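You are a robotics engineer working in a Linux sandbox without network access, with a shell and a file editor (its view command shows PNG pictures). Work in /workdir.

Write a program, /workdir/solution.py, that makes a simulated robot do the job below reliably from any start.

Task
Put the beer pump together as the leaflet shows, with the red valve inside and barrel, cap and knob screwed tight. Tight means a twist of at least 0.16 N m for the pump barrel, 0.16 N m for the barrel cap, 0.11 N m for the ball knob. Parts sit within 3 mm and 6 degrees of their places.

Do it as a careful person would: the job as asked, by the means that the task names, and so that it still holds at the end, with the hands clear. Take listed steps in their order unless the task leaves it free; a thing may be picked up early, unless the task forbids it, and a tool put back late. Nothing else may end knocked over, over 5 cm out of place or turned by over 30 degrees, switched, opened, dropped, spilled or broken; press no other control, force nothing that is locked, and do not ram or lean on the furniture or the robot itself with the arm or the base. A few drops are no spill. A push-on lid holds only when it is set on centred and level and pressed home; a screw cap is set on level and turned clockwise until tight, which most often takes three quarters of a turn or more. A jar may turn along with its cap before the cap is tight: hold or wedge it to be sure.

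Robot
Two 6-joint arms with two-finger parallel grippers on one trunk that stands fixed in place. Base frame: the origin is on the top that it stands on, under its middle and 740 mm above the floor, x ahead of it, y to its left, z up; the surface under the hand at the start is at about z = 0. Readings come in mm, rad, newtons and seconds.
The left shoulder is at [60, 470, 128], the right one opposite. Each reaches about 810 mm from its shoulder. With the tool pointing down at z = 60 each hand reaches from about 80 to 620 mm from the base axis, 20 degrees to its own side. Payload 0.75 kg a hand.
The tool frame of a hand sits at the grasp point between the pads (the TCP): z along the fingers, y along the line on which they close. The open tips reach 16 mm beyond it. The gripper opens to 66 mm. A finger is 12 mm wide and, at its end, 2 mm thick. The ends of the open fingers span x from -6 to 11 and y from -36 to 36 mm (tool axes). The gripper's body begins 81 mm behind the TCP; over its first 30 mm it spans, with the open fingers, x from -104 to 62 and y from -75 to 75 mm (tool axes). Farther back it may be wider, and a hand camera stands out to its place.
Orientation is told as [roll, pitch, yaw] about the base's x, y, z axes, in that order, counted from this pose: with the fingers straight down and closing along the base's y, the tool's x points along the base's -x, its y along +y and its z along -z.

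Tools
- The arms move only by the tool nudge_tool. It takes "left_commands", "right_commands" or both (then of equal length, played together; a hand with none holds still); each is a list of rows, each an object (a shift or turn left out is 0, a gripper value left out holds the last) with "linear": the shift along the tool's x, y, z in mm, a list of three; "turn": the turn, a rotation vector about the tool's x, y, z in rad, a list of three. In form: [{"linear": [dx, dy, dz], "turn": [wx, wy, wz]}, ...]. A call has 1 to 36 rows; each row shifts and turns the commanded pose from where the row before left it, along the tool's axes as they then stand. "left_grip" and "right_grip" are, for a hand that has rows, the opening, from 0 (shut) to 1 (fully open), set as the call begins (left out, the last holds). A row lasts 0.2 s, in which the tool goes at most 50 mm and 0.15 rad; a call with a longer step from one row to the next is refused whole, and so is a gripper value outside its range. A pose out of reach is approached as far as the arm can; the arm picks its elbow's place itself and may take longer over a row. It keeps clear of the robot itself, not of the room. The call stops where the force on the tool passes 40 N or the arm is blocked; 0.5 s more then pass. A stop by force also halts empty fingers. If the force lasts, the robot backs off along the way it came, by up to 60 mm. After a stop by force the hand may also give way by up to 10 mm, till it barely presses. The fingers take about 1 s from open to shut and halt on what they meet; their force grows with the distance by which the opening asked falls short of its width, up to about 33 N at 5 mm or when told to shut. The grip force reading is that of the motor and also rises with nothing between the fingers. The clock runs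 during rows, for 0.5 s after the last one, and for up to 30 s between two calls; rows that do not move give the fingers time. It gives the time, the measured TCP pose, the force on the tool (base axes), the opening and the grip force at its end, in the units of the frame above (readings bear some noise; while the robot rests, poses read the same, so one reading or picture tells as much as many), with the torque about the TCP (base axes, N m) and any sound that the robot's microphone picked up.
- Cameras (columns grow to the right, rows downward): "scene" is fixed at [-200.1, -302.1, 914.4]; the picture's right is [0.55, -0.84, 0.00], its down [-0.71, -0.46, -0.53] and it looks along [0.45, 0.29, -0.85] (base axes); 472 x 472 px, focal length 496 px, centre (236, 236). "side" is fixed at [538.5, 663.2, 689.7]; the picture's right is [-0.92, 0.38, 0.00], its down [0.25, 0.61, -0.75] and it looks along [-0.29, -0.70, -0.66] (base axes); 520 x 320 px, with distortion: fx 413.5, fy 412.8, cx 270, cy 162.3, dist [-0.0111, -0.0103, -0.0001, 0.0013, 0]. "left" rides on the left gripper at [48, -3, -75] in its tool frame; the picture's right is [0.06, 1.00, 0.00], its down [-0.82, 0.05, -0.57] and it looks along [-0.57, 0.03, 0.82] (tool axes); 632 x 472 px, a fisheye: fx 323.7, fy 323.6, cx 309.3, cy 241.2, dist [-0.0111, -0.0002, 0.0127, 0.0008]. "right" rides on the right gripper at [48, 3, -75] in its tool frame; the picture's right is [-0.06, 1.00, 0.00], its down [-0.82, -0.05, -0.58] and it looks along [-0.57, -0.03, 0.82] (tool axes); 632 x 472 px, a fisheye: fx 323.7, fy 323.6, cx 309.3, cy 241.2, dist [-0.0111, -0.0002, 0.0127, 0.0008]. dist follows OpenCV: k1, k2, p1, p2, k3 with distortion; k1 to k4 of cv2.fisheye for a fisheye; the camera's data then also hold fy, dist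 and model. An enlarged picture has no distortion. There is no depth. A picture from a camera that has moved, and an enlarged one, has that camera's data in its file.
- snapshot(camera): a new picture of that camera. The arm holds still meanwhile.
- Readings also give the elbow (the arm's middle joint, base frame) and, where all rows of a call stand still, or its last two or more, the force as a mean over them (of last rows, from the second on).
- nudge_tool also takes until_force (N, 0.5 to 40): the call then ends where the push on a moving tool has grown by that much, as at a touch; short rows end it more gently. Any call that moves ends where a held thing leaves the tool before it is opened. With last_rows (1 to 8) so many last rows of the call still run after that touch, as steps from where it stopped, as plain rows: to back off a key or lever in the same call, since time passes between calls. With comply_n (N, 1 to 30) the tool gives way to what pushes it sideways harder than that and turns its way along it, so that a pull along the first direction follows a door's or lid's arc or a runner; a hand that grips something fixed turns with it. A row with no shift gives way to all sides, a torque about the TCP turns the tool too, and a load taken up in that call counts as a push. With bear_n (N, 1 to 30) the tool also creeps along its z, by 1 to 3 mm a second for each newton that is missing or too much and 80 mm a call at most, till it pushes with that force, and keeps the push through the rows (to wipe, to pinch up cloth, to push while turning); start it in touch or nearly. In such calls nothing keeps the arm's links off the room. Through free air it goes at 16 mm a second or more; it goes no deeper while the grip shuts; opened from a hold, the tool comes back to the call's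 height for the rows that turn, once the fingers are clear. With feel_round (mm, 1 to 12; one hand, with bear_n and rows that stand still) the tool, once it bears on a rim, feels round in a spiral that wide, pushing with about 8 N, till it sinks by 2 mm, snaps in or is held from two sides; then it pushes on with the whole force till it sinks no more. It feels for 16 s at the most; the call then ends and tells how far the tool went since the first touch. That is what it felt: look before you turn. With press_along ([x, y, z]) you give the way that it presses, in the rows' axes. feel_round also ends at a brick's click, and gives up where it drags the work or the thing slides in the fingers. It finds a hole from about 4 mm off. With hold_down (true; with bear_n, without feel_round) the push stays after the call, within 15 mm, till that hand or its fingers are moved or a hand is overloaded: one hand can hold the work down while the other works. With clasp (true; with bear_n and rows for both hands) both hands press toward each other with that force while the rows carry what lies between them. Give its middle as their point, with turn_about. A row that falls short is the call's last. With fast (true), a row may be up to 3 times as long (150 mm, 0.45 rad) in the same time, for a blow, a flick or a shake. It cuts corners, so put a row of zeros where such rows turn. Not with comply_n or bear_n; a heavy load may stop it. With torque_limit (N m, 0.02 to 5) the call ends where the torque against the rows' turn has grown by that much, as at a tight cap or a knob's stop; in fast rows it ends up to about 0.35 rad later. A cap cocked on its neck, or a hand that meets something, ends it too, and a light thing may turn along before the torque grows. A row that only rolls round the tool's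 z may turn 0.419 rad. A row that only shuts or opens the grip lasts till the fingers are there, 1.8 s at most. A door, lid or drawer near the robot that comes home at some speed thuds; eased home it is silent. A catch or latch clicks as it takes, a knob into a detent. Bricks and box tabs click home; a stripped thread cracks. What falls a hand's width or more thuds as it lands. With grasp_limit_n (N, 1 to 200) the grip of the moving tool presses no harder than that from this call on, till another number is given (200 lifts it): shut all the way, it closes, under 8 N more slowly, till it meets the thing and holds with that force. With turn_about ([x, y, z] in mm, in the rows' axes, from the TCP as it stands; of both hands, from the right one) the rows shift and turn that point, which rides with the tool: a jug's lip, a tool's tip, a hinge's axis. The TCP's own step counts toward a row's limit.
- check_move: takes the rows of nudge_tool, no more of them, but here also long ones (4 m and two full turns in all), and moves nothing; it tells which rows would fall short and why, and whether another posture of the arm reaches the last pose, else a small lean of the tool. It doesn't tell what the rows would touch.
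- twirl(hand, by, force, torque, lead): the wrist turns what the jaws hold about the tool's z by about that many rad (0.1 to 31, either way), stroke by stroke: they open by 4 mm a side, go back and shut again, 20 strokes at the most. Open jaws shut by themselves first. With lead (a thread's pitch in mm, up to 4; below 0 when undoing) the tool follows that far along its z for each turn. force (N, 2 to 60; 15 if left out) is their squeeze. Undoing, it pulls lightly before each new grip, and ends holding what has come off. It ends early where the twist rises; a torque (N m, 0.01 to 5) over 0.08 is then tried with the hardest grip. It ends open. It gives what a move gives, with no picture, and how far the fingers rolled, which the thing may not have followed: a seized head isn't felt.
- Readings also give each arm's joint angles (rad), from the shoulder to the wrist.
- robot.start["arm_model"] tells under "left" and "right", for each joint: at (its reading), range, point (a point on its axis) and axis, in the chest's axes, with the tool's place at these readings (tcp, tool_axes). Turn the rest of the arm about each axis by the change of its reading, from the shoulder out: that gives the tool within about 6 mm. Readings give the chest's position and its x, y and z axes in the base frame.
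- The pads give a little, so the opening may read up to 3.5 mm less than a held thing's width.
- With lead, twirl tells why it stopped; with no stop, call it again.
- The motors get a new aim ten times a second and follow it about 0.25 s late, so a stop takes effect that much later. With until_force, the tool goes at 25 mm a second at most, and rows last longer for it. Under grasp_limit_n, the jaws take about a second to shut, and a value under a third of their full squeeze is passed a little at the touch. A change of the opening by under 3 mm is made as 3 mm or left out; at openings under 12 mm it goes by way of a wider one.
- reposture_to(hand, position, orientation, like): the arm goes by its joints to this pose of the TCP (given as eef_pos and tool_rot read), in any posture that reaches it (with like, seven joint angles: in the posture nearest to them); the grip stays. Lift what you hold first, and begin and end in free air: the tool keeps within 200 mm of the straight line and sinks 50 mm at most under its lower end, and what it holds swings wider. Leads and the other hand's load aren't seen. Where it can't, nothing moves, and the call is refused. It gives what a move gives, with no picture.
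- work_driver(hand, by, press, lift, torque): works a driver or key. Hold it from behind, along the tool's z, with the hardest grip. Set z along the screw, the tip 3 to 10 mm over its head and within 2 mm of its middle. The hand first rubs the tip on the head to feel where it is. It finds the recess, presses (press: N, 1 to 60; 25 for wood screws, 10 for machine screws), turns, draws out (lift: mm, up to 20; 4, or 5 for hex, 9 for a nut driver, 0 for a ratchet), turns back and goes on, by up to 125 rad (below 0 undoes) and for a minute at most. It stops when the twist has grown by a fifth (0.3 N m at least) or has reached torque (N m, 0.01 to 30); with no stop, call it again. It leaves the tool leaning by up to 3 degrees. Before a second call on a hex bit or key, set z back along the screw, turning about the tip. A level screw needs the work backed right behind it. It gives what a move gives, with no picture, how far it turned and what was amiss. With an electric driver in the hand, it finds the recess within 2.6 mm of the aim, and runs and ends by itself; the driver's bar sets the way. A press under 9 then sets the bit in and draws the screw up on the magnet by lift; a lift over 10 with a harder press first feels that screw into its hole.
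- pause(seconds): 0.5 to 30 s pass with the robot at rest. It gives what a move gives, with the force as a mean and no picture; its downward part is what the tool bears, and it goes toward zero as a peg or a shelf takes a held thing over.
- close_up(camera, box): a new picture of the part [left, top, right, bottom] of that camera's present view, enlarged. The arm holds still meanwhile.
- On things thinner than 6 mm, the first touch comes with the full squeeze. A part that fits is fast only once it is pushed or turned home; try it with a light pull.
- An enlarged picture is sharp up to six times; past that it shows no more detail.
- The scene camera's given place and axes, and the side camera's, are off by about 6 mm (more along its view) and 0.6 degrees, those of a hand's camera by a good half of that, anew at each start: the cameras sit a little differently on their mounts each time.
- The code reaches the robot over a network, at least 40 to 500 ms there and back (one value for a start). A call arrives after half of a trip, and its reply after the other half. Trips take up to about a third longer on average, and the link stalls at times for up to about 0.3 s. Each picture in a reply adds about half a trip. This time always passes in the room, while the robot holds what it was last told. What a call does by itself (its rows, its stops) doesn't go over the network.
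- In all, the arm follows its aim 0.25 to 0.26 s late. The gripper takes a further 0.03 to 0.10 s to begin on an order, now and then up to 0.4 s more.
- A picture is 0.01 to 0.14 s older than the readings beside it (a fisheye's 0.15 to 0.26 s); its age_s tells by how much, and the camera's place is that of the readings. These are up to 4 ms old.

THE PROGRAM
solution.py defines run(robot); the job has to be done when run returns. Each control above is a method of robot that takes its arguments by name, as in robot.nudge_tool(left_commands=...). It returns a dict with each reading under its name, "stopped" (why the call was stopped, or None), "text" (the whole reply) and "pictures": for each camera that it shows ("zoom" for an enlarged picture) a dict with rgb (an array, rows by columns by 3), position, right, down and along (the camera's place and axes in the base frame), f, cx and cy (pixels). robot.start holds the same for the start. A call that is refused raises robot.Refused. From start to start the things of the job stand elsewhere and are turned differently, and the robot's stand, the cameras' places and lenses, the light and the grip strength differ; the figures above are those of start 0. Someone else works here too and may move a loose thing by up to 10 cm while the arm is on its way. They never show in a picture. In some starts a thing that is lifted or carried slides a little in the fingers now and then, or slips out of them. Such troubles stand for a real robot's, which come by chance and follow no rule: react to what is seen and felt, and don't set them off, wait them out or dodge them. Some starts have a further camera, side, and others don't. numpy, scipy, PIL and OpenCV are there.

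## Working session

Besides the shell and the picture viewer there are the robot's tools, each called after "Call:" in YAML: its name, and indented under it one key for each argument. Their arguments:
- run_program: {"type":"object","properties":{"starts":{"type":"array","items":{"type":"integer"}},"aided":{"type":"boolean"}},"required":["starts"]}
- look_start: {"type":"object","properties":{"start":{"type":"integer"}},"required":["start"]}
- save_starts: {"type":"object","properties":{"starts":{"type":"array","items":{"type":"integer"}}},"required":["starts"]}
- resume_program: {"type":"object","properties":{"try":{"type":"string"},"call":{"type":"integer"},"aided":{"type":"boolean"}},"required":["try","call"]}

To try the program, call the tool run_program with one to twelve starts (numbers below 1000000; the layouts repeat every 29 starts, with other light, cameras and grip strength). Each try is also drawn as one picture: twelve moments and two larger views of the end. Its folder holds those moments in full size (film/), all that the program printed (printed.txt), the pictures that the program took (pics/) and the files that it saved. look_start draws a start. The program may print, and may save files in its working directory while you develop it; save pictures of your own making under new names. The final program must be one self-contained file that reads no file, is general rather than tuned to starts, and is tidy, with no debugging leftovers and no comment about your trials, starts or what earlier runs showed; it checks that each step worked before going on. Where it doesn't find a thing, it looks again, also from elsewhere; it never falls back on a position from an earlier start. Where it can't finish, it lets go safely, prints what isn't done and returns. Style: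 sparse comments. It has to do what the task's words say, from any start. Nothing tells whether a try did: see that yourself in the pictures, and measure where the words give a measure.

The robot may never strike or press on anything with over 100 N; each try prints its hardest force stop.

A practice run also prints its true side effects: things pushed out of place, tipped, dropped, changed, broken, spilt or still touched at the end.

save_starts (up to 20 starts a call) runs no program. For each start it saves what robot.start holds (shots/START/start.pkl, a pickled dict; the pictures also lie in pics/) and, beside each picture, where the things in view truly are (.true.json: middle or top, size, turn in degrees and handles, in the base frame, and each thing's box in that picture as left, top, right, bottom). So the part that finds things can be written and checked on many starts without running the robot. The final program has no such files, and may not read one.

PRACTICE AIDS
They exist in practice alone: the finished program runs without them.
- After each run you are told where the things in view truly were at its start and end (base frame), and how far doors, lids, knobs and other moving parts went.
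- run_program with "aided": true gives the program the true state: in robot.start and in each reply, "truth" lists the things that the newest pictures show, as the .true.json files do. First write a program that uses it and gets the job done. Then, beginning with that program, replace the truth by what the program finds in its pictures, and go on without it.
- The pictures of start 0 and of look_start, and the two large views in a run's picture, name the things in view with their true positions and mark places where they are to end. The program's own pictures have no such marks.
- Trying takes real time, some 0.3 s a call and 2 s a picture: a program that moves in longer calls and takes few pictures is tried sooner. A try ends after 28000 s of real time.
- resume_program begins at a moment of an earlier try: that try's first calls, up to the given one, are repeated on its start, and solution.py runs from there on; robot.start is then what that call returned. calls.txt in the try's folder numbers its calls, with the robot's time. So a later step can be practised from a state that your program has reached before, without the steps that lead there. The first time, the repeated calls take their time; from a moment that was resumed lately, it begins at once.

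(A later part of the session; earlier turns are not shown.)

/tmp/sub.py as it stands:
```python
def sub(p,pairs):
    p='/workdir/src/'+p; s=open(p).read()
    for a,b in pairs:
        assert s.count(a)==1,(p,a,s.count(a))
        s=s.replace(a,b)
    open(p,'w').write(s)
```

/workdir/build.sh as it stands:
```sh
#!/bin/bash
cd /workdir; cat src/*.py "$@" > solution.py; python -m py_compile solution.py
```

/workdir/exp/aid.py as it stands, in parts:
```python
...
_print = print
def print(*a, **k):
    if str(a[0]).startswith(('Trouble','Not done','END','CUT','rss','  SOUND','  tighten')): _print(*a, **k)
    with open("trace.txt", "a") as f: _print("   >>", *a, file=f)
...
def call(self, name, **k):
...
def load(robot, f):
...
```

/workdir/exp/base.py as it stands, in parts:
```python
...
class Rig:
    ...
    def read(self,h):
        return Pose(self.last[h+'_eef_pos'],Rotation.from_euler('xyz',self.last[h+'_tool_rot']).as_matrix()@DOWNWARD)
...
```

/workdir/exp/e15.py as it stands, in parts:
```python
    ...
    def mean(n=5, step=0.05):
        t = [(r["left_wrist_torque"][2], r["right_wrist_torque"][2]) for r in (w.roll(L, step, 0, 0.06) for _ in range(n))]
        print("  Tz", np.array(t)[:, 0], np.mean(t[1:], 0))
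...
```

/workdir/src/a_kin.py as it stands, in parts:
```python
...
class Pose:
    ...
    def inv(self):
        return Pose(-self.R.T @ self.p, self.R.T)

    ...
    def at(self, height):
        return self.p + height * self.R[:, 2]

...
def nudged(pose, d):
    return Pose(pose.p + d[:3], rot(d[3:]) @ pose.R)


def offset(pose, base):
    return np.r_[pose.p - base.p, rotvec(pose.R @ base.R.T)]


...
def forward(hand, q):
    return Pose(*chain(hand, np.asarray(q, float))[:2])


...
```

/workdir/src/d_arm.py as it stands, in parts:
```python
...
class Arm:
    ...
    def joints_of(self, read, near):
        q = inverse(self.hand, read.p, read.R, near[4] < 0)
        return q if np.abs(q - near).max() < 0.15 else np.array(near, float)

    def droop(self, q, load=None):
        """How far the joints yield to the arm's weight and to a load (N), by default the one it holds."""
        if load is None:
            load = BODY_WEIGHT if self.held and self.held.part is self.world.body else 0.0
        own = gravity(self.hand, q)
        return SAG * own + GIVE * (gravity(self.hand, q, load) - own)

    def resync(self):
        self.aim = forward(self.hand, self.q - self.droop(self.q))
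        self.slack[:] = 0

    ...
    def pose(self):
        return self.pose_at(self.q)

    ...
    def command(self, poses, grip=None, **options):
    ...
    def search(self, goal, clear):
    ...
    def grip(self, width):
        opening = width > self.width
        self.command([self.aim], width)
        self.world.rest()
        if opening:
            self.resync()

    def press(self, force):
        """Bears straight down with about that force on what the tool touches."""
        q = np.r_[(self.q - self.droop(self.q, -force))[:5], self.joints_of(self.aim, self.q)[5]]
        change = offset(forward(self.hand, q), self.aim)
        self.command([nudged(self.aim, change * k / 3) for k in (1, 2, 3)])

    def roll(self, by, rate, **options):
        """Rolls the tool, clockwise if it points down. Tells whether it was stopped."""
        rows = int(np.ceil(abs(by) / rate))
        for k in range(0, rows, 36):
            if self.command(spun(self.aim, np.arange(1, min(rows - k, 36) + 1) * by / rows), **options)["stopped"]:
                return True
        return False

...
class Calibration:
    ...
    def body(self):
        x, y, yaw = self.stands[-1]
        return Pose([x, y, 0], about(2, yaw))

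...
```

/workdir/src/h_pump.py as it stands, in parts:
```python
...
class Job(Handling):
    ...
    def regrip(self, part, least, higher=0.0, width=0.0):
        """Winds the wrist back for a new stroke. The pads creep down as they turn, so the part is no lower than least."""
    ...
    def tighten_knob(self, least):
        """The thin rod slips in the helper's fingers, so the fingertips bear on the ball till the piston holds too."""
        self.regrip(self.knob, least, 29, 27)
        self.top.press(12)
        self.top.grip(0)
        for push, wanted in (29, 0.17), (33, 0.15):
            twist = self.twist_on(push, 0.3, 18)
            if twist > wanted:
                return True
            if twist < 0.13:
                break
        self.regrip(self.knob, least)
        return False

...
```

```bash
cd /workdir; for s in 24 27; do grep -n "stroke\|== ck\|tighten" runs/039_start$s/trace.txt | tail -22 | cut -c1-150; done; grep -B12 -A6 "^597 " runs/039_start24/trace.txt | cut -c1-200
```

```text
380:   >> == ck plunger call 274 pics 44 cpu 156
439:   >> == ck cap call 315 pics 48 cpu 163
481:   >> == ck cap_on call 345 pics 50 cpu 166
499:   >>   stroke 5.6 rise 3.9 twist 0.08 False [-0.88  1.5 ]
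513:   >>   stroke 11.1 rise 1.3 twist 0.12 False [ 1.33 -0.09]
527:   >>   stroke 16.7 rise -0.2 twist 0.11 False [ 1.33 -0.1 ]
545:   >>   stroke 18.6 rise -0.6 twist 0.17 True [-1.79  1.16]
555:   >>   tighten 7.0 [0.3  0.35 0.34 0.34 0.32 0.36 0.37 0.53] Fz 4.9 grip 33.3 w 45.5
573:   >> == ck knob call 424 pics 51 cpu 169
648:   >> == ck knob_on call 478 pics 56 cpu 183
652:   >>   stroke 5.6 rise 6.9 twist 0.12 False [-2.   -0.03]
670:   >>   stroke 11.2 rise 5.4 twist 0.07 False [-0.69 -0.24]
684:   >>   stroke 16.7 rise 4.3 twist 0.12 False [-0.89  0.47]
696:   >>   stroke 22.3 rise 3.4 twist 0.05 False [-0.48 -0.32]
710:   >>   stroke 27.9 rise 2.2 twist 0.09 False [ 0.03 -0.43]
723:   >>   stroke 33.5 rise 0.6 twist 0.07 False [ 0.23 -0.63]
740:   >>   stroke 39.0 rise -0.7 twist 0.08 False [-1.8 -0.4]
759:   >>   stroke 44.6 rise -0.6 twist 0.06 False [-4.71 -3.8 ]
794:   >>   tighten 29 [0.06 0.11 0.03 0.07 0.1  0.05 0.08 0.05 0.07 0.04 0.11 0.06 0.06 0.07 0.03 0.06 0.04 0.03] Fz -2.3 grip 25.7 w 0.0
810:   >>   stroke 46.0 rise 4.7 twist -0.08 True [-2.34 -3.95]
845:   >>   tighten 29 [0.17 0.19 0.13 0.18 0.16 0.17 0.11 0.14 0.1  0.11 0.12 0.12 0.12 0.13 0.17 0.15 0.13 0.13] Fz 27.6 grip 25.7 w 0.0
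865:   >>   tighten 33 [0.16 0.14 0.14 0.18 0.22 0.13 0.11 0.16 0.13 0.15 0.2  0.21 0.18 0.18 0.15 0.17 0.16 0.13] Fz 35.9 grip 25.2 w 0.0
588:   >>   stroke 18.7 rise 0.1 twist -0.33 True [-0.04  0.74]
593:   >>   tighten 7.0 [0.06 0.34 0.39] Fz 7.7 grip 24.1 w 46.9
611:   >> == ck knob call 456 pics 53 cpu 231
698:   >> == ck knob_on call 521 pics 58 cpu 245
702:   >>   stroke 5.6 rise 6.6 twist 0.06 False [-1.93  1.19]
722:   >>   stroke 11.2 rise 3.1 twist 0.07 False [-0.04 -0.65]
736:   >>   stroke 16.7 rise 4.1 twist 0.07 False [-0.88 -0.1 ]
750:   >>   stroke 22.3 rise 2.9 twist 0.04 False [-1.  -0.1]
764:   >>   stroke 27.9 rise 1.8 twist 0.04 False [-0.7 -0.8]
781:   >>   stroke 33.5 rise 0.3 twist 0.05 False [-1.02 -0.9 ]
802:   >>   stroke 39.0 rise -0.5 twist 0.09 False [-0.92 -0.86]
823:   >>   stroke 44.6 rise -1.0 twist 0.11 False [-1.74 -1.33]
860:   >>   tighten 29 [0.1  0.06 0.07 0.05 0.07 0.04 0.04 0.05 0.02 0.08 0.06 0.04 0.06 0.06 0.08 0.06 0.03 0.04] Fz 0.1 grip 18.6 w 0.0
874:   >>   stroke 47.0 rise 5.3 twist -0.09 True [-0.52 -3.1 ]
909:   >>   tighten 29 [0.09 0.07 0.14 0.1  0.14 0.12 0.11 0.14 0.1  0.12 0.12 0.12 0.1  0.1  0.14 0.08 0.11 0.08] Fz 29.6 grip 19.1 w 0.0
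924:   >>   stroke 52.5 rise 2.4 twist 0.12 False [-1.6  -1.72]
961:   >>   tighten 29 [0.16 0.13 0.14 0.1  0.16 0.1  0.08 0.14 0.1  0.08 0.14 0.13 0.1  0.16 0.15 0.09 0.1  0.09] Fz 28.3 grip 19.0 w 0.0
976:   >>   stroke 58.1 rise 0.6 twist 0.11 False [-2.09 -2.06]
1017:   >>   tighten 29 [0.1  0.09 0.1  0.12 0.1  0.12 0.14 0.13 0.16 0.12 0.09 0.14 0.11 0.13 0.09 0.08 0.11 0.08] Fz 30.4 grip 17.2 w 0.0
1031:   >>   stroke 58.6 rise 4.3 twist -0.10 True [ 0.18 -0.62]
1072:   >>   tighten 29 [0.1  0.1  0.08 0.11 0.09 0.1  0.12 0.15 0.08 0.14 0.14 0.13 0.15 0.11 0.17 0.17 0.1  0.16] Fz 22.9 grip 18.8 w 0.0
1092:   >>   tighten 33 [0.17 0.13 0.09 0.12 0.12 0.14 0.08 0.18 0.12 0.14 0.15 0.2  0.16 0.14 0.14 0.18 0.16 0.19] Fz 32.0 grip 18.4 w 0.0
585 pause seconds=0.7 t=1353.4 | l p [245.1 139.5 286.1] z [-1.2 -0.6] F [ 0.4 -1.   0.7] tw 0.06 q6 -2.79 w 57.4
586 nudge left=14 t=1357.1 | l p [245.3 140.4 286.2] z [-1.1 -0.4] F [ 0.1  1.6 -1.3] tw -0.02 q6 2.78 w 57.4
587 pause seconds=0.7 t=1358.7 | l p [245.5 140.5 286.4] z [-1.  -0.3] F [-0.6  0.8 -1.2] tw -0.08 q6 2.79 w 57.4
588 nudge left=2 t=1360.0 | l p [247.2 142.5 315.3] z [-0.   0.1] F [-1.4  3.6 -3.3] tw 0.07 q6 2.78 w 57.4
589 pause seconds=0.7 t=1361.5 | l p [247.2 142.4 315.8] z [-0.   0.2] F [-2.4  4.5 -3.8] tw 0.02 q6 2.78 w 57.4
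590 nudge left=1 t=1362.6 | l p [247.6 141.2 316.1] z [0.1 0. ] F [-1.7  4.7 -2. ] tw -0.00 q6 2.78 w 57.4
591 pause seconds=0.7 t=1364.2 | l p [247.5 140.6 316.2] z [ 0.2 -0.2] F [-2.3  4.4 -3.5] tw -0.04 q6 2.78 w 57.4
592 nudge left=1 left_grip=0.409 t=1365.7 | l p [247.6 139.6 316.4] z [ 0.1 -0.1] F [-2.1  4.6 -4. ] tw -0.02 q6 2.78 w 27.5
593 pause seconds=0.7 t=1367.2 | l p [247.6 139.5 316.5] z [ 0.1 -0.1] F [-2.3  4.2 -3.6] tw -0.02 q6 2.78 w 27.5
594 nudge left=3 t=1368.7 | l p [246.8 138.7 314.3] z [-0.2  0.1] F [-0.6 -1.1  7.7] tw -0.03 q6 2.78 w 27.5
595 nudge left=1 left_grip=0.0 t=1369.8 | l p [246.  140.3 319.6] z [ 0.3 -0.7] F [-0.3 -0.8 12.9] tw -0.05 q6 2.78 w 9.2
596 pause seconds=0.7 t=1371.3 | l p [245.6 140.5 320.2] z [ 0.4 -0.7] F [-0.5  0.1 15.2] tw -0.06 q6 2.78 w 0.0
597 nudge left=3 t=1372.5 | l p [245.4 140.4 320.4] z [ 0.4 -0.8] F [-0.6  1.8  2.5] tw 0.01 q6 2.78 w 0.0 STOP stopped in row 1 (left hand): the held thing left the tool; the commanded pose is now th
598 nudge left=1 t=1373.6 | l p [245.5 140.6 320.5] z [ 0.4 -0.8] F [-1.5  1.6 -2.4] tw 0.06 q6 2.76 w 0.0
599 nudge left=1 t=1374.7 | l p [245.2 140.8 320.5] z [ 0.4 -0.7] F [-0.2 -0.3 -1.4] tw 0.11 q6 2.74 w 0.0
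600 nudge left=1 t=1376.0 | l p [245.2 140.6 320.5] z [ 0.3 -0.8] F [0.7 0.  1.4] tw 0.03 q6 2.71 w 0.0
601 nudge left=1 t=1377.0 | l p [245.4 140.6 320.5] z [ 0.4 -0.7] F [ 0.6 -0.8  2.8] tw 0.07 q6 2.69 w 0.0
602 nudge left=1 t=1378.1 | l p [245.4 140.5 320.5] z [ 0.4 -0.8] F [ 1.  -0.9  3.5] tw 0.10 q6 2.67 w 0.0
603 nudge left=1 t=1379.2 | l p [245.5 140.6 320.5] z [ 0.3 -0.8] F [-0.4 -0.8  2.6] tw 0.05 q6 2.64 w 0.0
```

```bash
cd /workdir && sed -n 738,741p runs/039_start24/trace.txt | cut -c1-200; sed -n 800,803p runs/039_start27/trace.txt | cut -c1-200; cat > /tmp/p4.py <<'E'
import sys; sys.path.insert(0,'/tmp')
from sub import sub
sub('h_pump.py', [
('''least, 29, 27)''', '''least, 29, 24)'''),
('''        self.top.grip(0)
''', ''''''),
])
E
python /tmp/p4.py; cat > exp/e20.py <<'E'
def yaws(w):
    r = w.call("snapshot", camera="scene"); T = r.get("truth") or []
    T = T["things"] if isinstance(T, dict) else T
    d = {t["name"].split()[-1]: t["yaw"] for t in T if t["name"] in ("ball knob", "pump plunger", "beer pump body")}
    return "rel %.0f plunger %.0f" % ((d["knob"] - d["plunger"]) % 360, d["plunger"])
def series(w, tag, n, step=0.025, reads=3):
    a = w.top; t = []; F = []
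    for k in range(n):
        a.roll(step, abs(step)); t.append(a.twist)
        for j in range(reads - 1): w.call("pause", seconds=0.5); t.append(a.twist); F.append(w.last[a.hand + "_ft_force"][2])
    _print(tag, "twist %.3f" % np.mean(t), "+- %.3f" % (np.std(t) / np.sqrt(len(t))), "rolled %.2f" % a.rolled, "Fz %.0f" % np.mean(F), "w %.1f" % a.width, "grip", w.last[a.hand + "_gripper_force"], "z %.1f" % a.pose.p[2], yaws(w))
def run(robot):
    w = load(robot, "/workdir/runs/%s/ck_knob_on.pkl" % TRY); a, h = w.top, w.helper
    a.resync(); _print(yaws(w))
    a.held.pose = Pose(a.pose.inv()(w.body.pose.at(259)) * (0, 0, 1), a.held.pose.R)
    w.regrip(w.knob, -0.5); a.press(3); a.roll(3.5, 0.08); series(w, "slip", 4)
    a.roll(-2.0, 0.08); _print("undone", yaws(w)); a.press(3); a.roll(0.05, 0.05)
    for k in range(15): series(w, "ramp", 3, 0.05, 5)
    w.regrip(w.knob, -0.5, 29, 24); a.press(12)
    for push in (10, 10, 20, 20, 30, 30, 30, 34, 34):
        a.press(push); a.roll(0.05, 0.025); series(w, "push %d" % push, 6)
    a.press(0); a.grip(57); a.roll(0.05, 0.025); series(w, "air", 8)
TRY = "039_start24"
E
./build.sh exp/aid.py exp/e20.py
```

```text
562 nudge torque_limit=0.125 left=34 t=1295.2 | l p [248.4 143.  286.4] z [-0.5  0.6] F [ 0.3 -4.6  6.6] tw 0.13 q6 -2.79 w 31.2
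563 pause seconds=0.7 t=1296.8 | l p [248.3 143.  286.3] z [-0.5  0.6] F [ 0.  -3.7  7.3] tw 0.08 q6 -2.79 w 31.2
   >>   stroke 39.0 rise -0.7 twist 0.08 False [-1.8 -0.4]
564 nudge left=3 t=1298.2 | l p [248.3 143.1 286.4] z [-0.5  0.6] F [-1.3  0.7  0.7] tw 0.03 q6 -2.79 w 31.2
617 nudge torque_limit=0.125 left=34 t=1281.6 | l p [128.  203.4 287.1] z [-0.1 -0. ] F [-0.5 -2.9  5.2] tw 0.15 q6 -2.79 w 31.8
618 pause seconds=0.7 t=1283.0 | l p [128.  203.4 287.1] z [-0.1 -0. ] F [ 0.4 -3.   5.6] tw 0.09 q6 -2.79 w 31.9
   >>   stroke 39.0 rise -0.5 twist 0.09 False [-0.92 -0.86]
619 nudge left=3 t=1284.3 | l p [128.  203.4 287.1] z [-0.1 -0.1] F [ 0.2  0.6 -0.1] tw 0.11 q6 -2.80 w 31.8
```

Call:
resume_program:
  try: "039_start24"
  call: 563
  aided: true

```text
start 24: the program ran to its end; ended at 1966 s after 512 calls; force stops 0; side effects: kp plunger is still touched; picture: runs/040_start24/film.png
truly, at the start (base frame, mm): check valve middle [127.0, 170.0, 12.0], turned -126.0 degrees; pump plunger middle [146.0, 65.0, 88.0], turned 40.0 degrees; pump barrel middle [353.0, -225.0, 21.0], turned -47.0 degrees; barrel cap middle [203.0, -44.0, 12.0], turned 0.0 degrees; ball knob middle [60.0, -144.0, 17.0], turned 172.0 degrees; beer pump body middle [243.0, 100.0, 42.0], turned -90.0 degrees; leaflet middle [525.0, 151.0, 133.0], turned -108.0 degrees; drying block middle [265.0, 345.0, 9.0], turned -90.0 degrees; folded tea towel middle [610.0, -390.0, 8.0], turned -78.0 degrees
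truly, at the end (base frame, mm): check valve middle [246.0, 136.0, 83.0], turned -141.0 degrees; pump plunger middle [245.0, 136.0, 182.0], turned 115.0 degrees; pump barrel middle [245.0, 136.0, 137.0], turned 42.0 degrees; barrel cap middle [245.0, 136.0, 202.0], turned 71.0 degrees; ball knob middle [244.0, 136.0, 282.0], turned -151.0 degrees; beer pump body middle [229.0, 134.0, 42.0], turned -84.0 degrees; drying block middle [265.0, 345.0, 9.0], turned -90.0 degrees; leaflet middle [525.0, 151.0, 133.0], turned -108.0 degrees
4 rel 105 plunger -170
undone rel 105 plunger -56
ramp twist 0.108 +- 0.008 rolled -0.97 Fz 6 w 32.1 grip 33.0 z 287.8 rel 106 plunger -67
ramp twist 0.090 +- 0.009 rolled -0.82 Fz 7 w 31.9 grip 32.6 z 287.4 rel 106 plunger -75
ramp twist 0.087 +- 0.010 rolled -0.68 Fz 5 w 31.9 grip 32.6 z 287.5 rel 106 plunger -83
ramp twist 0.099 +- 0.010 rolled -0.53 Fz 5 w 31.7 grip 32.9 z 287.3 rel 106 plunger -91
ramp twist 0.096 +- 0.009 rolled -0.38 Fz 3 w 31.7 grip 33.5 z 287.0 rel 105 plunger -99
ramp twist 0.093 +- 0.008 rolled -0.23 Fz 4 w 31.5 grip 33.5 z 286.8 rel 106 plunger -108
ramp twist 0.091 +- 0.011 rolled -0.08 Fz 4 w 31.5 grip 32.7 z 286.8 rel 106 plunger -116
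ramp twist 0.092 +- 0.011 rolled 0.07 Fz 4 w 31.5 grip 33.2 z 286.6 rel 105 plunger -124
ramp twist 0.094 +- 0.012 rolled 0.22 Fz 4 w 31.2 grip 32.6 z 286.5 rel 105 plunger -132
ramp twist 0.102 +- 0.010 rolled 0.37 Fz 4 w 31.2 grip 33.1 z 286.3 rel 106 plunger -141
ramp twist 0.102 +- 0.011 rolled 0.52 Fz 4 w 31.2 grip 33.3 z 286.2 rel 105 plunger -149
ramp twist 0.107 +- 0.011 rolled 0.67 Fz 5 w 31.2 grip 33.1 z 286.1 rel 106 plunger -158
ramp twist 0.110 +- 0.012 rolled 0.82 Fz 3 w 31.0 grip 33.3 z 286.0 rel 105 plunger -166
ramp twist 0.101 +- 0.010 rolled 0.96 Fz 4 w 31.0 grip 32.9 z 285.9 rel 105 plunger -174
ramp twist 0.110 +- 0.011 rolled 1.12 Fz 4 w 31.0 grip 32.7 z 285.8 rel 105 plunger 177
  STOP 775 stopped in row 1 (left hand): the held thing left the tool; the commanded pose is now the 
push 10 twist 0.062 +- 0.007 rolled -2.60 Fz 0 w 24.2 grip 0.1 z 316.3 rel 104 plunger 176
push 10 twist 0.070 +- 0.006 rolled -2.40 Fz 8 w 24.2 grip 2.5 z 314.9 rel 105 plunger 175
push 20 twist 0.087 +- 0.008 rolled -2.20 Fz 17 w 25.1 grip 4.9 z 314.2 rel 104 plunger 169
push 20 twist 0.112 +- 0.007 rolled -2.00 Fz 16 w 25.3 grip 5.0 z 314.1 rel 104 plunger 160
push 30 twist 0.103 +- 0.010 rolled -1.80 Fz 26 w 25.3 grip 6.4 z 313.9 rel 100 plunger 152
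push 30 twist 0.124 +- 0.011 rolled -1.60 Fz 27 w 25.3 grip 9.4 z 314.2 rel 98 plunger 143
push 30 twist 0.134 +- 0.013 rolled -1.40 Fz 27 w 25.3 grip 10.2 z 313.8 rel 96 plunger 134
push 34 twist 0.119 +- 0.011 rolled -1.20 Fz 32 w 25.5 grip 9.9 z 313.7 rel 95 plunger 124
push 34 twist 0.123 +- 0.012 rolled -1.00 Fz 32 w 25.5 grip 9.9 z 313.8 rel 94 plunger 115
  STOP 962 stopped in row 3 (left hand): the held thing left the tool; the commanded pose is now the 
air twist 0.059 +- 0.005 rolled -0.75 Fz -0 w 56.8 grip 0.0 z 315.6 rel 94 plunger 115
```

```bash
cd /workdir && for s in 039_start24 039_start27 039_start17 039_start19 039_start21 033_start13; do echo == $s; awk '/== ck knob call/{f=1} f' runs/$s/trace.txt | grep -B3 -A0 "close .* pump body" | cut -c1-200;  awk '/== ck knob call/{f=1} f' runs/$s/trace.txt | grep "stroke" | cut -c1-100 | head -9; done
```

```text
== 039_start24
470 pause seconds=0.7 t=1070.6 | r p [246.5 141.8 234.4] z [46.1 33.9] F [-0.5 -6.2 -0.1] tw -0.03 q6 -1.11 w 29.9
471 nudge right=1 right_grip=0.0 t=1072.1 | r p [246.8 141.6 234.7] z [46.1 33.8] F [-0.7 -5.2  0. ] tw -0.11 q6 -1.10 w 4.8
472 pause seconds=0.7 t=1073.7 | r p [246.8 141.8 234.7] z [46.1 33.8] F [-0.7 -4.1  0.1] tw -0.07 q6 -1.11 w 4.8
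   >> close right pump body width 4.8 [0.43 0.75 0.01]
   >>   stroke 5.6 rise 6.9 twist 0.12 False [-2.   -0.03]
   >>   stroke 11.2 rise 5.4 twist 0.07 False [-0.69 -0.24]
   >>   stroke 16.7 rise 4.3 twist 0.12 False [-0.89  0.47]
   >>   stroke 22.3 rise 3.4 twist 0.05 False [-0.48 -0.32]
   >>   stroke 27.9 rise 2.2 twist 0.09 False [ 0.03 -0.43]
   >>   stroke 33.5 rise 0.6 twist 0.07 False [ 0.23 -0.63]
   >>   stroke 39.0 rise -0.7 twist 0.08 False [-1.8 -0.4]
   >>   stroke 44.6 rise -0.6 twist 0.06 False [-4.71 -3.8 ]
   >>   stroke 46.0 rise 4.7 twist -0.08 True [-2.34 -3.95]
== 039_start27
509 pause seconds=0.7 t=1060.0 | r p [131.3 201.8 234.4] z [-33.7  46.2] F [-2.  -6.2 -0.1] tw 0.02 q6 1.38 w 30.0
510 nudge right=1 right_grip=0.0 t=1061.3 | r p [131.5 202.2 234.5] z [-33.6  46.2] F [-1.6 -5.4 -0.1] tw -0.02 q6 1.38 w 5.0
511 pause seconds=0.7 t=1062.6 | r p [131.8 202.5 234.6] z [-33.6  46.2] F [-1.5 -5.2 -0.4] tw -0.01 q6 1.38 w 5.0
   >> close right pump body width 5.0 [0.43 1.48 1.26]
   >>   stroke 5.6 rise 6.6 twist 0.06 False [-1.93  1.19]
   >>   stroke 11.2 rise 3.1 twist 0.07 False [-0.04 -0.65]
   >>   stroke 16.7 rise 4.1 twist 0.07 False [-0.88 -0.1 ]
   >>   stroke 22.3 rise 2.9 twist 0.04 False [-1.  -0.1]
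   >>   stroke 27.9 rise 1.8 twist 0.04 False [-0.7 -0.8]
   >>   stroke 33.5 rise 0.3 twist 0.05 False [-1.02 -0.9 ]
   >>   stroke 39.0 rise -0.5 twist 0.09 False [-0.92 -0.86]
   >>   stroke 44.6 rise -1.0 twist 0.11 False [-1.74 -1.33]
   >>   stroke 47.0 rise 5.3 twist -0.09 True [-0.52 -3.1 ]
== 039_start17
672 pause seconds=0.7 t=1420.5 | r p [231.5 115.  235. ] z [-35.3  45. ] F [-1.8 -2.4 -0.3] tw 0.05 q6 1.29 w 29.5
673 nudge right=1 right_grip=0.0 t=1421.9 | r p [232.1 115.4 234.8] z [-35.1  45.1] F [0.8 0.8 0.8] tw 0.07 q6 1.29 w 5.0
674 pause seconds=0.7 t=1423.4 | r p [232.1 115.4 234.8] z [-35.2  45.1] F [1.9 2.2 1.1] tw 0.10 q6 1.29 w 5.0
   >> close right pump body width 5.0 [0.52 0.18 0.52]
   >>   stroke 5.6 rise 7.1 twist 0.06 False [-0.05 -0.51]
   >>   stroke 11.1 rise 5.1 twist 0.09 False [-0.28 -0.65]
   >>   stroke 16.7 rise 3.4 twist 0.10 False [-1.04 -0.43]
   >>   stroke 22.3 rise 3.0 twist 0.08 False [-0.78 -0.41]
   >>   stroke 27.9 rise 0.7 twist 0.05 False [-0.96 -0.22]
   >>   stroke 33.4 rise 0.1 twist 0.07 False [-0.35  0.15]
   >>   stroke 39.0 rise -0.4 twist 0.07 False [-0.95 -0.86]
   >>   stroke 40.2 rise -0.1 twist -0.08 True [1.01 1.5 ]
   >>   stroke 45.8 rise 3.8 twist 0.10 False [-1.48 -2.13]
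== 039_start19
567 pause seconds=0.7 t=1310.7 | r p [174.7 159.2 234.8] z [-33.8  46.1] F [0.5 0.6 0.8] tw -0.01 q6 1.31 w 29.8
568 nudge right=1 right_grip=0.0 t=1312.2 | r p [174.5 158.8 234.9] z [-33.9  46. ] F [-0.9 -2.2  0.4] tw 0.03 q6 1.31 w 5.0
569 pause seconds=0.7 t=1313.8 | r p [174.6 158.9 234.9] z [-34.  46.] F [-1.7 -4.1 -0.2] tw 0.04 q6 1.31 w 5.0
   >> close right pump body width 5.0 [0.61 0.22 0.61]
   >>   stroke 5.6 rise 6.8 twist 0.06 False [-1.63 -0.2 ]
   >>   stroke 11.1 rise 5.9 twist 0.06 False [0.3  0.08]
   >>   stroke 16.7 rise 4.7 twist 0.10 False [-0.79  0.57]
   >>   stroke 22.3 rise 3.7 twist 0.07 False [-1.36  0.87]
   >>   stroke 27.8 rise 2.1 twist 0.08 False [-1.11  1.06]
   >>   stroke 33.4 rise 1.2 twist 0.07 False [-0.8   0.95]
   >>   stroke 39.0 rise 0.5 twist 0.15 False [-1.09 -1.04]
   >>   stroke 44.6 rise -0.0 twist 0.14 False [-1.07 -0.05]
== 039_start21
572 pause seconds=0.7 t=1138.8 | r p [249.2 102.9 233.6] z [-31.5  47.7] F [-3.4 -4.7 -0.2] tw 0.03 q6 1.24 w 29.9
573 nudge right=1 right_grip=0.0 t=1140.3 | r p [248.8 102.9 233.4] z [-31.8  47.5] F [-3.4 -4.2  0. ] tw 0.05 q6 1.24 w 4.9
574 pause seconds=0.7 t=1141.7 | r p [249.  103.  233.4] z [-31.7  47.6] F [-2.8 -4.   0. ] tw 0.04 q6 1.24 w 4.9
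   >> close right pump body width 4.9 [-0.84 -0.1   0.62]
   >>   stroke 5.6 rise 6.9 twist 0.05 False [-1.38  0.09]
   >>   stroke 11.2 rise 5.5 twist 0.04 False [ 0.24 -1.51]
   >>   stroke 16.7 rise 4.8 twist 0.06 False [-0.36  0.39]
   >>   stroke 22.3 rise 2.5 twist 0.04 False [-0.45  0.09]
   >>   stroke 27.9 rise 2.1 twist 0.11 False [ 0.01 -0.24]
   >>   stroke 33.5 rise 0.5 twist 0.04 False [-0.19 -0.15]
   >>   stroke 39.1 rise -0.7 twist 0.10 False [-0.07 -1.14]
   >>   stroke 44.6 rise -1.1 twist 0.08 False [-1.27 -0.93]
   >>   stroke 46.2 rise 4.5 twist -0.07 True [ 1.49 -2.65]
== 033_start13
553 pause seconds=0.7 t=1103.8 | r p [162.3 135.1 234.5] z [-35.8  44.5] F [-0.7 -1.1  0.4] tw 0.03 q6 1.23 w 30.0
554 nudge right=1 right_grip=0.0 t=1105.1 | r p [161.4 134.7 234.8] z [-36.1  44.3] F [-0.9 -2.5  0.2] tw 0.02 q6 1.23 w 5.1
555 pause seconds=0.7 t=1106.6 | r p [161.5 134.8 234.8] z [-36.   44.3] F [-1.3 -2.8  0.6] tw 0.07 q6 1.23 w 5.1
   >> close right pump body width 5.1 [ 0.63 -0.97  1.27]
   >>   stroke 5.6 rise 6.7 twist 0.06 False [0.66 0.49]
   >>   stroke 11.2 rise 5.3 twist 0.09 False [ 0.86 -0.01]
   >>   stroke 16.8 rise 3.9 twist 0.04 False [ 1.14 -0.51]
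   >>   stroke 22.3 rise 2.9 twist 0.06 False [0.75 0.19]
   >>   stroke 27.9 rise 1.6 twist 0.03 False [ 1.83 -1.38]
   >>   stroke 33.5 rise -0.3 twist 0.10 False [ 1.2  -0.46]
   >>   stroke 39.1 rise -0.0 twist 0.11 False [ 0.85 -1.2 ]
   >>   stroke 40.7 rise -0.2 twist -0.06 True [ 1.46 -1.36]
   >>   stroke 41.2 rise -0.9 twist -0.12 True [ 1.3  -4.14]
```

View /workdir/runs/040_start24/film.png

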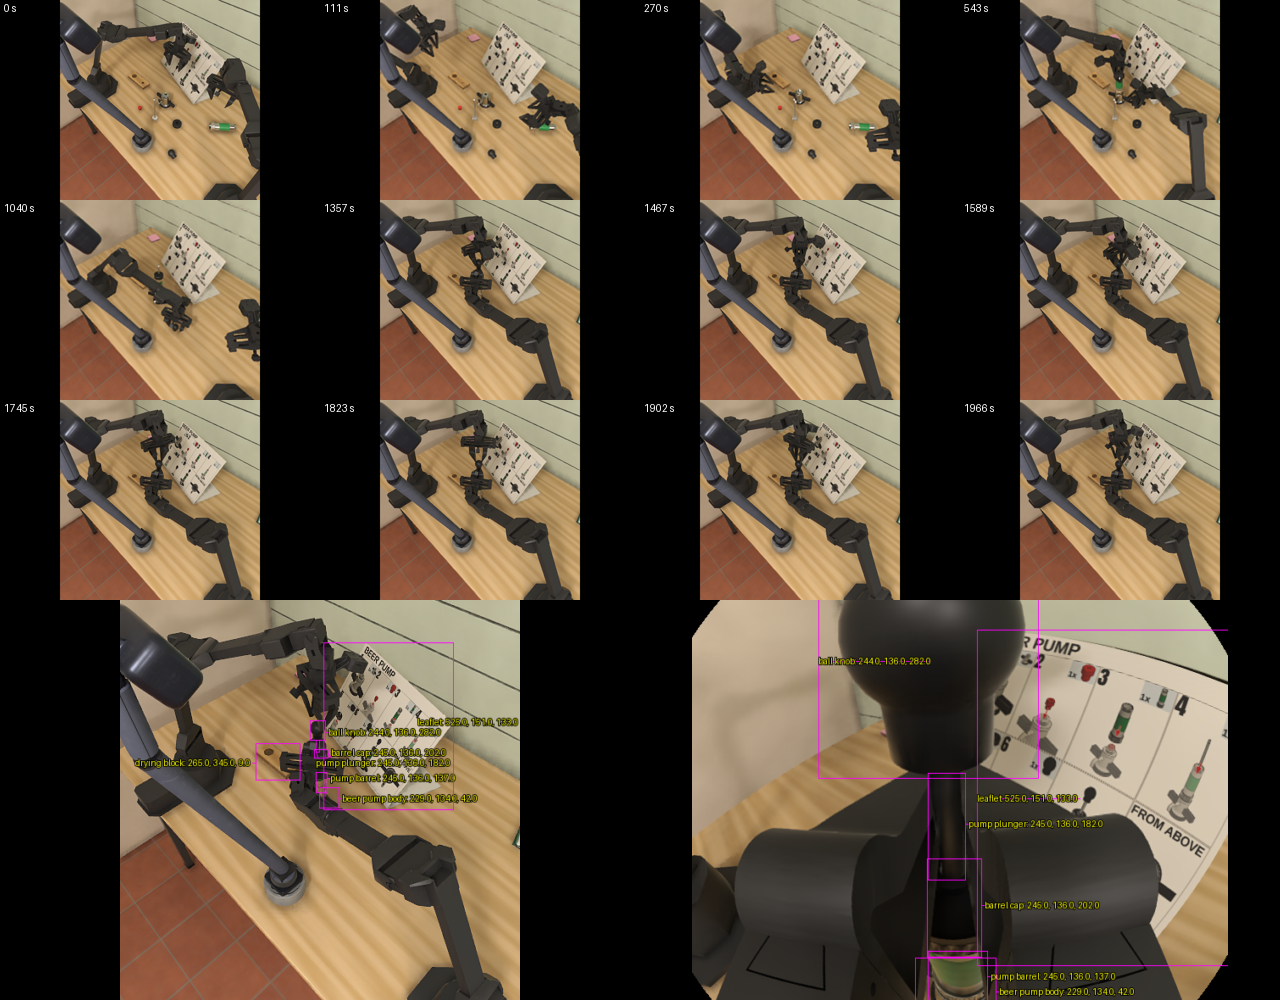

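```bash
cd /workdir && cat > /tmp/t.py <<'E'
import re, sys, numpy as np
L = open('runs/%s/trace.txt' % sys.argv[1]).read().split('\n')
rows=[]; cur=[]; blocks=[]
for l in L:
    m = re.match(r'(\d+) (\w+) (.*?)t=', l)
    if not m: continue
    if m.group(2)=='snaps':
        if cur: rows.append(cur)
        blocks.append(rows); rows=[]; cur=[]; continue
    t = re.search(r'tw (-?[\d.]+)', l)
    if m.group(2)=='nudge':
        if cur: rows.append(cur)
        cur=[float(t.group(1))]
    elif t: cur.append(float(t.group(1)))
A = np.array([r for b in blocks for r in b if len(r)==5]); print(A.shape, A.mean(0).round(3), A.std(0).round(3))
for b in blocks:
    B = np.array([r for r in b if len(r)==3])
    if len(B): print(B.mean(0).round(3))
E
python /tmp/t.py 040_start24; cat runs/034_start13/printed.txt runs/035_start13/printed.txt | cut -c1-220
```

```text
(45, 5) [0.162 0.1   0.086 0.078 0.065] [0.023 0.023 0.025 0.022 0.026]
[0.145 0.09  0.098]
[0.062 0.075 0.048]
[0.082 0.06  0.07 ]
[0.112 0.075 0.072]
[0.14  0.105 0.092]
[0.13  0.097 0.077]
[0.17  0.097 0.102]
[0.202 0.09  0.107]
[0.17  0.092 0.092]
[0.182 0.093 0.093]
[0.051 0.059 0.068]
{'plunger': (59.0, 182.0), 'knob': (-178.0, 282.0), 'body': (-69.0, 42.0)}
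held push 3 mean 0.142 rolled 0.38 Fz 1.6 -0.6 grip 22.7 23.4 dz -0.4 -0.1 {'plunger': (38.0, 182.0), 'knob': (160.0, 282.0), 'body': (-69.0, 42.0)}
held push 8 mean 0.150 rolled 0.38 Fz 11.4 0.1 grip 23.0 22.7 dz -0.0 -0.1 {'plunger': (16.0, 182.0), 'knob': (138.0, 282.0), 'body': (-70.0, 42.0)}
held push 14 mean 0.165 rolled 0.39 Fz 11.9 0.2 grip 23.3 22.9 dz -0.5 -0.1 {'plunger': (-4.0, 182.0), 'knob': (116.0, 282.0), 'body': (-70.0, 42.0)}
  push 3 rate 0.03 limit 0.1 start 0.04 stopped False rolled 0.60 twist 0.12
  push 12 rate 0.03 limit 0.1 start -0.05 stopped True rolled 0.03 twist -0.11
  push 12 rate 0.03 limit 0.125 start -0.05 stopped True rolled 0.21 twist -0.12
  push 12 rate 0.03 limit 0.15 start -0.02 stopped True rolled 0.45 twist -0.09
  push 12 rate 0.03 limit 0.18 start -0.01 stopped False rolled 0.59 twist 0.18
  push 12 rate 0.2 limit 0.1 start -0.04 stopped True rolled 0.06 twist -0.12
  push 12 rate 0.2 limit 0.125 start 0.02 stopped True rolled 0.53 twist -0.11
  push 12 rate 0.2 limit 0.15 start -0.10 stopped False rolled 0.59 twist 0.17
free push 3 mean 0.061 rolled 0.39 Fz 2.5 0.1 grip 23.5 0.0 dz -0.2 -0.3 {'plunger': (163.0, 182.0), 'knob': (-79.0, 282.0), 'body': (-71.0, 42.0)}
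free push 8 mean 0.060 rolled 0.39 Fz 6.2 -0.1 grip 23.0 0.0 dz -0.3 -0.0 {'plunger': (140.0, 182.0), 'knob': (-101.0, 282.0), 'body': (-71.0, 42.0)}
free push 14 mean 0.094 rolled 0.39 Fz 11.3 0.3 grip 23.4 0.1 dz -0.3 0.1 {'plunger': (118.0, 182.0), 'knob': (-123.0, 282.0), 'body': (-72.0, 42.0)}
  push 12 rate 0.03 limit 0.1 start 0.02 stopped False rolled 0.60 twist 0.06
air mean 0.033 rolled 0.39 Fz -1.0 -0.1 grip 0.1 0.1 dz 0.1 -0.0 {'plunger': (85.0, 182.0), 'knob': (-157.0, 282.0), 'body': (-72.0, 42.0)}
air limit 0.02 False 0.7990207387897215
air limit 0.04 False 0.7985676182277288
air limit 0.06 False 0.8024555279005392
{'plunger': (59.0, 182.0), 'knob': (-178.0, 282.0), 'body': (-69.0, 42.0)}
depth 19 width 33.4 z 304.7722153683755 true depth 18.57221536837551
  push 14 mean 0.144 rolled 0.34 Fz 14.0 -0.1 grip 23.3 22.4 dz -0.6 -0.0 {'plunger': (45.0, 182.0), 'knob': (165.0, 282.0), 'body': (-69.0, 42.0)}
Traceback (most recent call last):
  File "solution.py", line 2149, in run
    a.press(push); plateau(w, "  push %d" % push, 14); _print("    z %.1f width %.1f" % (a.pose.p[2], a.width), a.pose.p[:2], w.last["left_ft_force"])
                                                                                                                              ~~~~~~^^^^^^^^^^^^^^^^^
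KeyError: 'left_ft_force'
```

```bash
cd /workdir && head -3 runs/040_start24/printed.txt; cat > /tmp/p5.py <<'E'
import sys; sys.path.insert(0,'/tmp')
from sub import sub
sub('d_arm.py', [
('''        q = np.r_[(self.q - self.droop(self.q, -force))[:5], self.joints_of(self.aim, self.q)[5]]
        change = offset(forward(self.hand, q), self.aim)
        self.command([nudged(self.aim, change * k / 3) for k in (1, 2, 3)])
''', '''        for _ in range(2):
            q = np.r_[(self.q - self.droop(self.q, -force))[:5], self.joints_of(self.aim, self.q)[5]]
            change = offset(forward(self.hand, q), self.aim)
            if not self.command([nudged(self.aim, change * k / 3) for k in (1, 2, 3)])["stopped"]:
                break
'''),
])
E
python /tmp/p5.py; cat > exp/e21.py <<'E'
def yaws(w):
    r = w.call("snapshot", camera="scene"); T = r.get("truth") or []
    T = T["things"] if isinstance(T, dict) else T
    d = {t["name"].split()[-1]: t["yaw"] for t in T if t["name"] in ("ball knob", "pump plunger", "beer pump body")}
    return "rel %.0f pl %.0f" % ((d["knob"] - d["plunger"]) % 360, d["plunger"])
def series(w, tag, n, step=0.025):
    a = w.top; t = []; F = []
    for k in range(n):
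        a.roll(step, abs(step)); t.append(a.twist); F.append(w.last[a.hand + "_ft_force"][2])
    _print(tag, "%.3f" % np.mean(t), "r %.2f" % a.rolled, "Fz %.0f" % np.mean(F), yaws(w))
def run(robot):
    w = load(robot, "/workdir/runs/%s/ck_knob_on.pkl" % TRY); a, h = w.top, w.helper
    a.resync(); _print(yaws(w))
    a.held.pose = Pose(a.pose.inv()(w.body.pose.at(259)) * (0, 0, 1), a.held.pose.R)
    w.regrip(w.knob, -0.5); a.press(4); a.roll(-0.2, 0.08); _print(yaws(w)); a.roll(0.04, 0.04)
    for k in range(14): series(w, "ramp", 5, 0.025)
    for rate in (0.08, 0.3):
        a.press(4); s = a.roll(1.2, rate, torque_limit=0.25); _print("cont", rate, s, "%.2f" % a.twist, yaws(w))
    for rate in (0.04, 0.12, 0.3):
        w.regrip(w.knob, -0.5, 29, 24); a.press(12)
        for push in (20, 30, 30):
            a.press(push); s = a.roll(1.2, rate, torque_limit=0.25); _print("cont", rate, push, s, "%.2f" % a.twist, "Fz", w.last[a.hand + "_ft_force"][2], a.width, yaws(w))
    a.press(0); a.grip(57); a.roll(0.05, 0.025); series(w, "air", 16)
TRY = "039_start24"
E
./build.sh exp/aid.py exp/e21.py
```

```text
rel 111 plunger 29
slip twist 0.110 +- 0.009 rolled 0.82 Fz 6 w 32.3 grip 32.9 z 288.4 rel 105 plunger -170
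undone rel 105 plunger -56
```

Call:
resume_program:
  try: "039_start24"
  call: 563
  aided: true

```text
start 24: the program ran to its end; ended at 1588 s after 203 calls; force stops 0; side effects: kp plunger is still touched; kp knob is still touched; picture: runs/041_start24/film.png
truly, at the start (base frame, mm): check valve middle [127.0, 170.0, 12.0], turned -126.0 degrees; pump plunger middle [146.0, 65.0, 88.0], turned 40.0 degrees; pump barrel middle [353.0, -225.0, 21.0], turned -47.0 degrees; barrel cap middle [203.0, -44.0, 12.0], turned 0.0 degrees; ball knob middle [60.0, -144.0, 17.0], turned 172.0 degrees; beer pump body middle [243.0, 100.0, 42.0], turned -90.0 degrees; leaflet middle [525.0, 151.0, 133.0], turned -108.0 degrees; drying block middle [265.0, 345.0, 9.0], turned -90.0 degrees; folded tea towel middle [610.0, -390.0, 8.0], turned -78.0 degrees
truly, at the end (base frame, mm): pump plunger middle [224.0, 132.0, 184.0], turned -106.0 degrees; pump barrel middle [229.0, 131.0, 140.0], turned 17.0 degrees; barrel cap middle [222.0, 132.0, 204.0], turned 45.0 degrees; ball knob middle [216.0, 135.0, 284.0], turned -15.0 degrees; beer pump body middle [222.0, 133.0, 43.0], turned -109.0 degrees; drying block middle [265.0, 345.0, 9.0], turned -90.0 degrees; leaflet middle [525.0, 151.0, 133.0], turned -108.0 degrees
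rel 111 pl 29
rel 121 pl 31
ramp 0.114 r -2.83 Fz 7 rel 113 pl 30
ramp 0.119 r -2.71 Fz 7 rel 109 pl 27
ramp 0.123 r -2.59 Fz 7 rel 109 pl 20
ramp 0.139 r -2.46 Fz 8 rel 108 pl 14
ramp 0.146 r -2.34 Fz 6 rel 107 pl 8
ramp 0.173 r -2.22 Fz 6 rel 107 pl 1
ramp 0.161 r -2.09 Fz 8 rel 106 pl -5
ramp 0.159 r -1.96 Fz 5 rel 106 pl -12
ramp 0.166 r -1.84 Fz 6 rel 107 pl -19
ramp 0.160 r -1.71 Fz 5 rel 106 pl -26
ramp 0.156 r -1.59 Fz 4 rel 106 pl -33
ramp 0.162 r -1.47 Fz 4 rel 107 pl -40
ramp 0.157 r -1.34 Fz 5 rel 107 pl -47
ramp 0.171 r -1.22 Fz 6 rel 107 pl -54
cont 0.08 False 0.18 rel 104 pl -120
cont 0.3 False 0.13 rel 102 pl 173
cont 0.04 20 False 0.20 Fz 21.1 25.1 rel 97 pl 134
cont 0.04 30 False 0.19 Fz 31.3 25.5 rel 90 pl 79
cont 0.04 30 False 0.12 Fz 28.1 26.2 rel 91 pl 28
cont 0.12 20 False 0.15 Fz 18.2 25.3 rel 91 pl -10
cont 0.12 30 False 0.09 Fz 30.2 26.4 rel 91 pl -49
cont 0.12 30 False 0.11 Fz 28.8 27.5 rel 91 pl -78
cont 0.3 20 False 0.16 Fz 19.5 25.3 rel 91 pl -109
cont 0.3 30 False 0.19 Fz 28.8 24.6 rel 90 pl -128
  STOP 657 stopped in row 3 (left hand): the held thing left the tool; the commanded pose is now the 
cont 0.3 30 True -0.02 Fz -1.0 24.4 rel 91 pl -113
air 0.279 r 0.26 Fz 2 rel 91 pl -106
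```

```bash
cd /workdir && cat > exp/e22.py <<'E'
def yaws(w):
    r = w.call("snapshot", camera="scene"); T = r.get("truth") or []
    T = T["things"] if isinstance(T, dict) else T
    d = {t["name"].split()[-1]: t["yaw"] for t in T if t["name"] in ("ball knob", "pump plunger", "beer pump body")}
    k = [t["centre"] for t in T if t["name"] == "ball knob"]
    return "rel %.0f pl %.0f" % ((d["knob"] - d["plunger"]) % 360, d["plunger"]), d.get("body"), k
def series(w, tag, n, step=0.025):
    a = w.top; t = []; F = []
    for k in range(n):
        a.roll(step, abs(step)); t.append(a.twist); F.append(w.last[a.hand + "_ft_force"][2])
    _print(tag, "%.3f" % np.mean(t[2:]), "Fz %.0f" % np.mean(F), "z %.1f w %.1f" % (a.pose.p[2], a.width), *yaws(w))
def run(robot):
    w = load(robot, "/workdir/runs/%s/ck_knob_on.pkl" % TRY); a, h = w.top, w.helper
    a.resync(); _print(yaws(w))
    a.held.pose = Pose(a.pose.inv()(w.body.pose.at(259)) * (0, 0, 1), a.held.pose.R)
    w.regrip(w.knob, -0.5); a.press(7); a.roll(3, 0.08); series(w, "7", 10, 0.05)
    w.regrip(w.knob, -0.5)
    for push in (16, 24, 30, 30):
        a.press(push); series(w, push, 12, 0.05)
    a.press(30); a.roll(1.0, 0.1); _print("cont %.2f" % a.twist, a.pose.p[2], *yaws(w))
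    w.regrip(w.knob, -0.5, 29, 24); a.press(12); a.press(30); series(w, "shoulder", 10, 0.05)
    a.press(0); a.grip(57); a.roll(0.05, 0.025); series(w, "air", 16)
TRY = "039_start24"
E
./build.sh exp/aid.py exp/e22.py
```

```text
(no output)
```

Call:
resume_program:
  try: "039_start24"
  call: 563
  aided: true

```text
start 24: the program ran to its end; ended at 1505 s after 160 calls; force stops 0; side effects: kp plunger is still touched; picture: runs/042_start24/film.png
truly, at the start (base frame, mm): check valve middle [127.0, 170.0, 12.0], turned -126.0 degrees; pump plunger middle [146.0, 65.0, 88.0], turned 40.0 degrees; pump barrel middle [353.0, -225.0, 21.0], turned -47.0 degrees; barrel cap middle [203.0, -44.0, 12.0], turned 0.0 degrees; ball knob middle [60.0, -144.0, 17.0], turned 172.0 degrees; beer pump body middle [243.0, 100.0, 42.0], turned -90.0 degrees; leaflet middle [525.0, 151.0, 133.0], turned -108.0 degrees; drying block middle [265.0, 345.0, 9.0], turned -90.0 degrees; folded tea towel middle [610.0, -390.0, 8.0], turned -78.0 degrees
truly, at the end (base frame, mm): pump plunger middle [248.0, 135.0, 182.0], turned -5.0 degrees; pump barrel middle [248.0, 135.0, 137.0], turned 37.0 degrees; barrel cap middle [248.0, 135.0, 202.0], turned 65.0 degrees; ball knob middle [247.0, 134.0, 282.0], turned 86.0 degrees; beer pump body middle [231.0, 135.0, 42.0], turned -89.0 degrees; drying block middle [265.0, 345.0, 9.0], turned -90.0 degrees; leaflet middle [525.0, 151.0, 133.0], turned -108.0 degrees
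('rel 111 pl 29', -75.0, [[253.0, 142.0, 282.0]])
7 0.164 Fz 9 z 287.2 w 31.9 rel 103 pl -162 -82.0 [[249.0, 143.0, 282.0]]
16 0.189 Fz 16 z 286.5 w 31.5 rel 98 pl 169 -82.0 [[249.0, 142.0, 282.0]]
24 0.189 Fz 24 z 285.8 w 31.0 rel 91 pl 142 -82.0 [[247.0, 141.0, 281.0]]
30 0.185 Fz 30 z 284.8 w 30.8 rel 91 pl 109 -83.0 [[246.0, 140.0, 281.0]]
30 0.208 Fz 30 z 283.8 w 30.6 rel 91 pl 75 -85.0 [[246.0, 138.0, 281.0]]
cont 0.22 283.17599431005567 rel 91 pl 17 -87.0 [[245.0, 137.0, 282.0]]
shoulder 0.186 Fz 30 z 314.6 w 23.5 rel 91 pl -5 -89.0 [[246.0, 135.0, 281.0]]
air 0.069 Fz -1 z 312.7 w 57.2 rel 91 pl -5 -89.0 [[247.0, 134.0, 282.0]]
```

```bash
cd /workdir && sed -i 's/039_start24/039_start27/' exp/e22.py && ./build.sh exp/aid.py exp/e22.py
```

```text
(no output)
```

Call:
resume_program:
  try: "039_start27"
  call: 618
  aided: true

```text
start 27: the program ran to its end; ended at 1441 s after 146 calls; force stops 1, the hardest at 47 N; side effects: kp plunger is still touched; picture: runs/043_start27/film.png
truly, at the start (base frame, mm): check valve middle [338.0, 327.0, 12.0], turned -80.0 degrees; pump plunger middle [128.0, -34.0, 88.0], turned 172.0 degrees; pump barrel middle [310.0, -179.0, 21.0], turned 91.0 degrees; barrel cap middle [280.0, -311.0, 12.0], turned 70.0 degrees; ball knob middle [235.0, -134.0, 17.0], turned -7.0 degrees; beer pump body middle [243.0, 0.0, 42.0], turned -90.0 degrees; leaflet middle [530.0, 50.0, 133.0], turned -87.0 degrees; drying block middle [265.0, 245.0, 9.0], turned -90.0 degrees; folded tea towel middle [610.0, -490.0, 8.0], turned -78.0 degrees
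truly, at the end (base frame, mm): check valve middle [147.0, 196.0, 85.0], turned -124.0 degrees; pump plunger middle [145.0, 207.0, 185.0], turned 96.0 degrees; pump barrel middle [146.0, 202.0, 140.0], turned 164.0 degrees; barrel cap middle [145.0, 208.0, 204.0], turned 2.0 degrees; ball knob middle [143.0, 218.0, 284.0], turned -162.0 degrees; beer pump body middle [139.0, 177.0, 47.0], turned -29.0 degrees; drying block middle [265.0, 245.0, 9.0], turned -90.0 degrees; leaflet middle [530.0, 50.0, 133.0], turned -87.0 degrees
('rel 111 pl 82', -69.0, [[126.0, 206.0, 282.0]])
7 0.137 Fz 10 z 286.3 w 31.8 rel 107 pl -114 -70.0 [[125.0, 207.0, 282.0]]
16 0.163 Fz 16 z 285.9 w 31.7 rel 105 pl -145 -71.0 [[126.0, 205.0, 282.0]]
24 0.171 Fz 21 z 283.3 w 30.8 rel 102 pl -172 -71.0 [[126.0, 205.0, 281.0]]
30 0.149 Fz 18 z 273.3 w 28.0 rel 102 pl 160 -71.0 [[126.0, 205.0, 282.0]]
30 0.168 Fz 16 z 262.3 w 24.4 rel 102 pl 130 -71.0 [[126.0, 204.0, 282.0]]
cont 0.95 253.99633960192477 rel 102 pl 101 -72.0 [[129.0, 204.0, 282.0]]
  STOP 626 stopped in row 9 (right hand): the force on the tool passed its limit at 47 N (the reading
shoulder 0.100 Fz 24 z 314.8 w 26.0 rel 102 pl 95 -33.0 [[135.0, 220.0, 283.0]]
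air 0.054 Fz -1 z 314.9 w 57.1 rel 102 pl 96 -29.0 [[143.0, 218.0, 284.0]]
```

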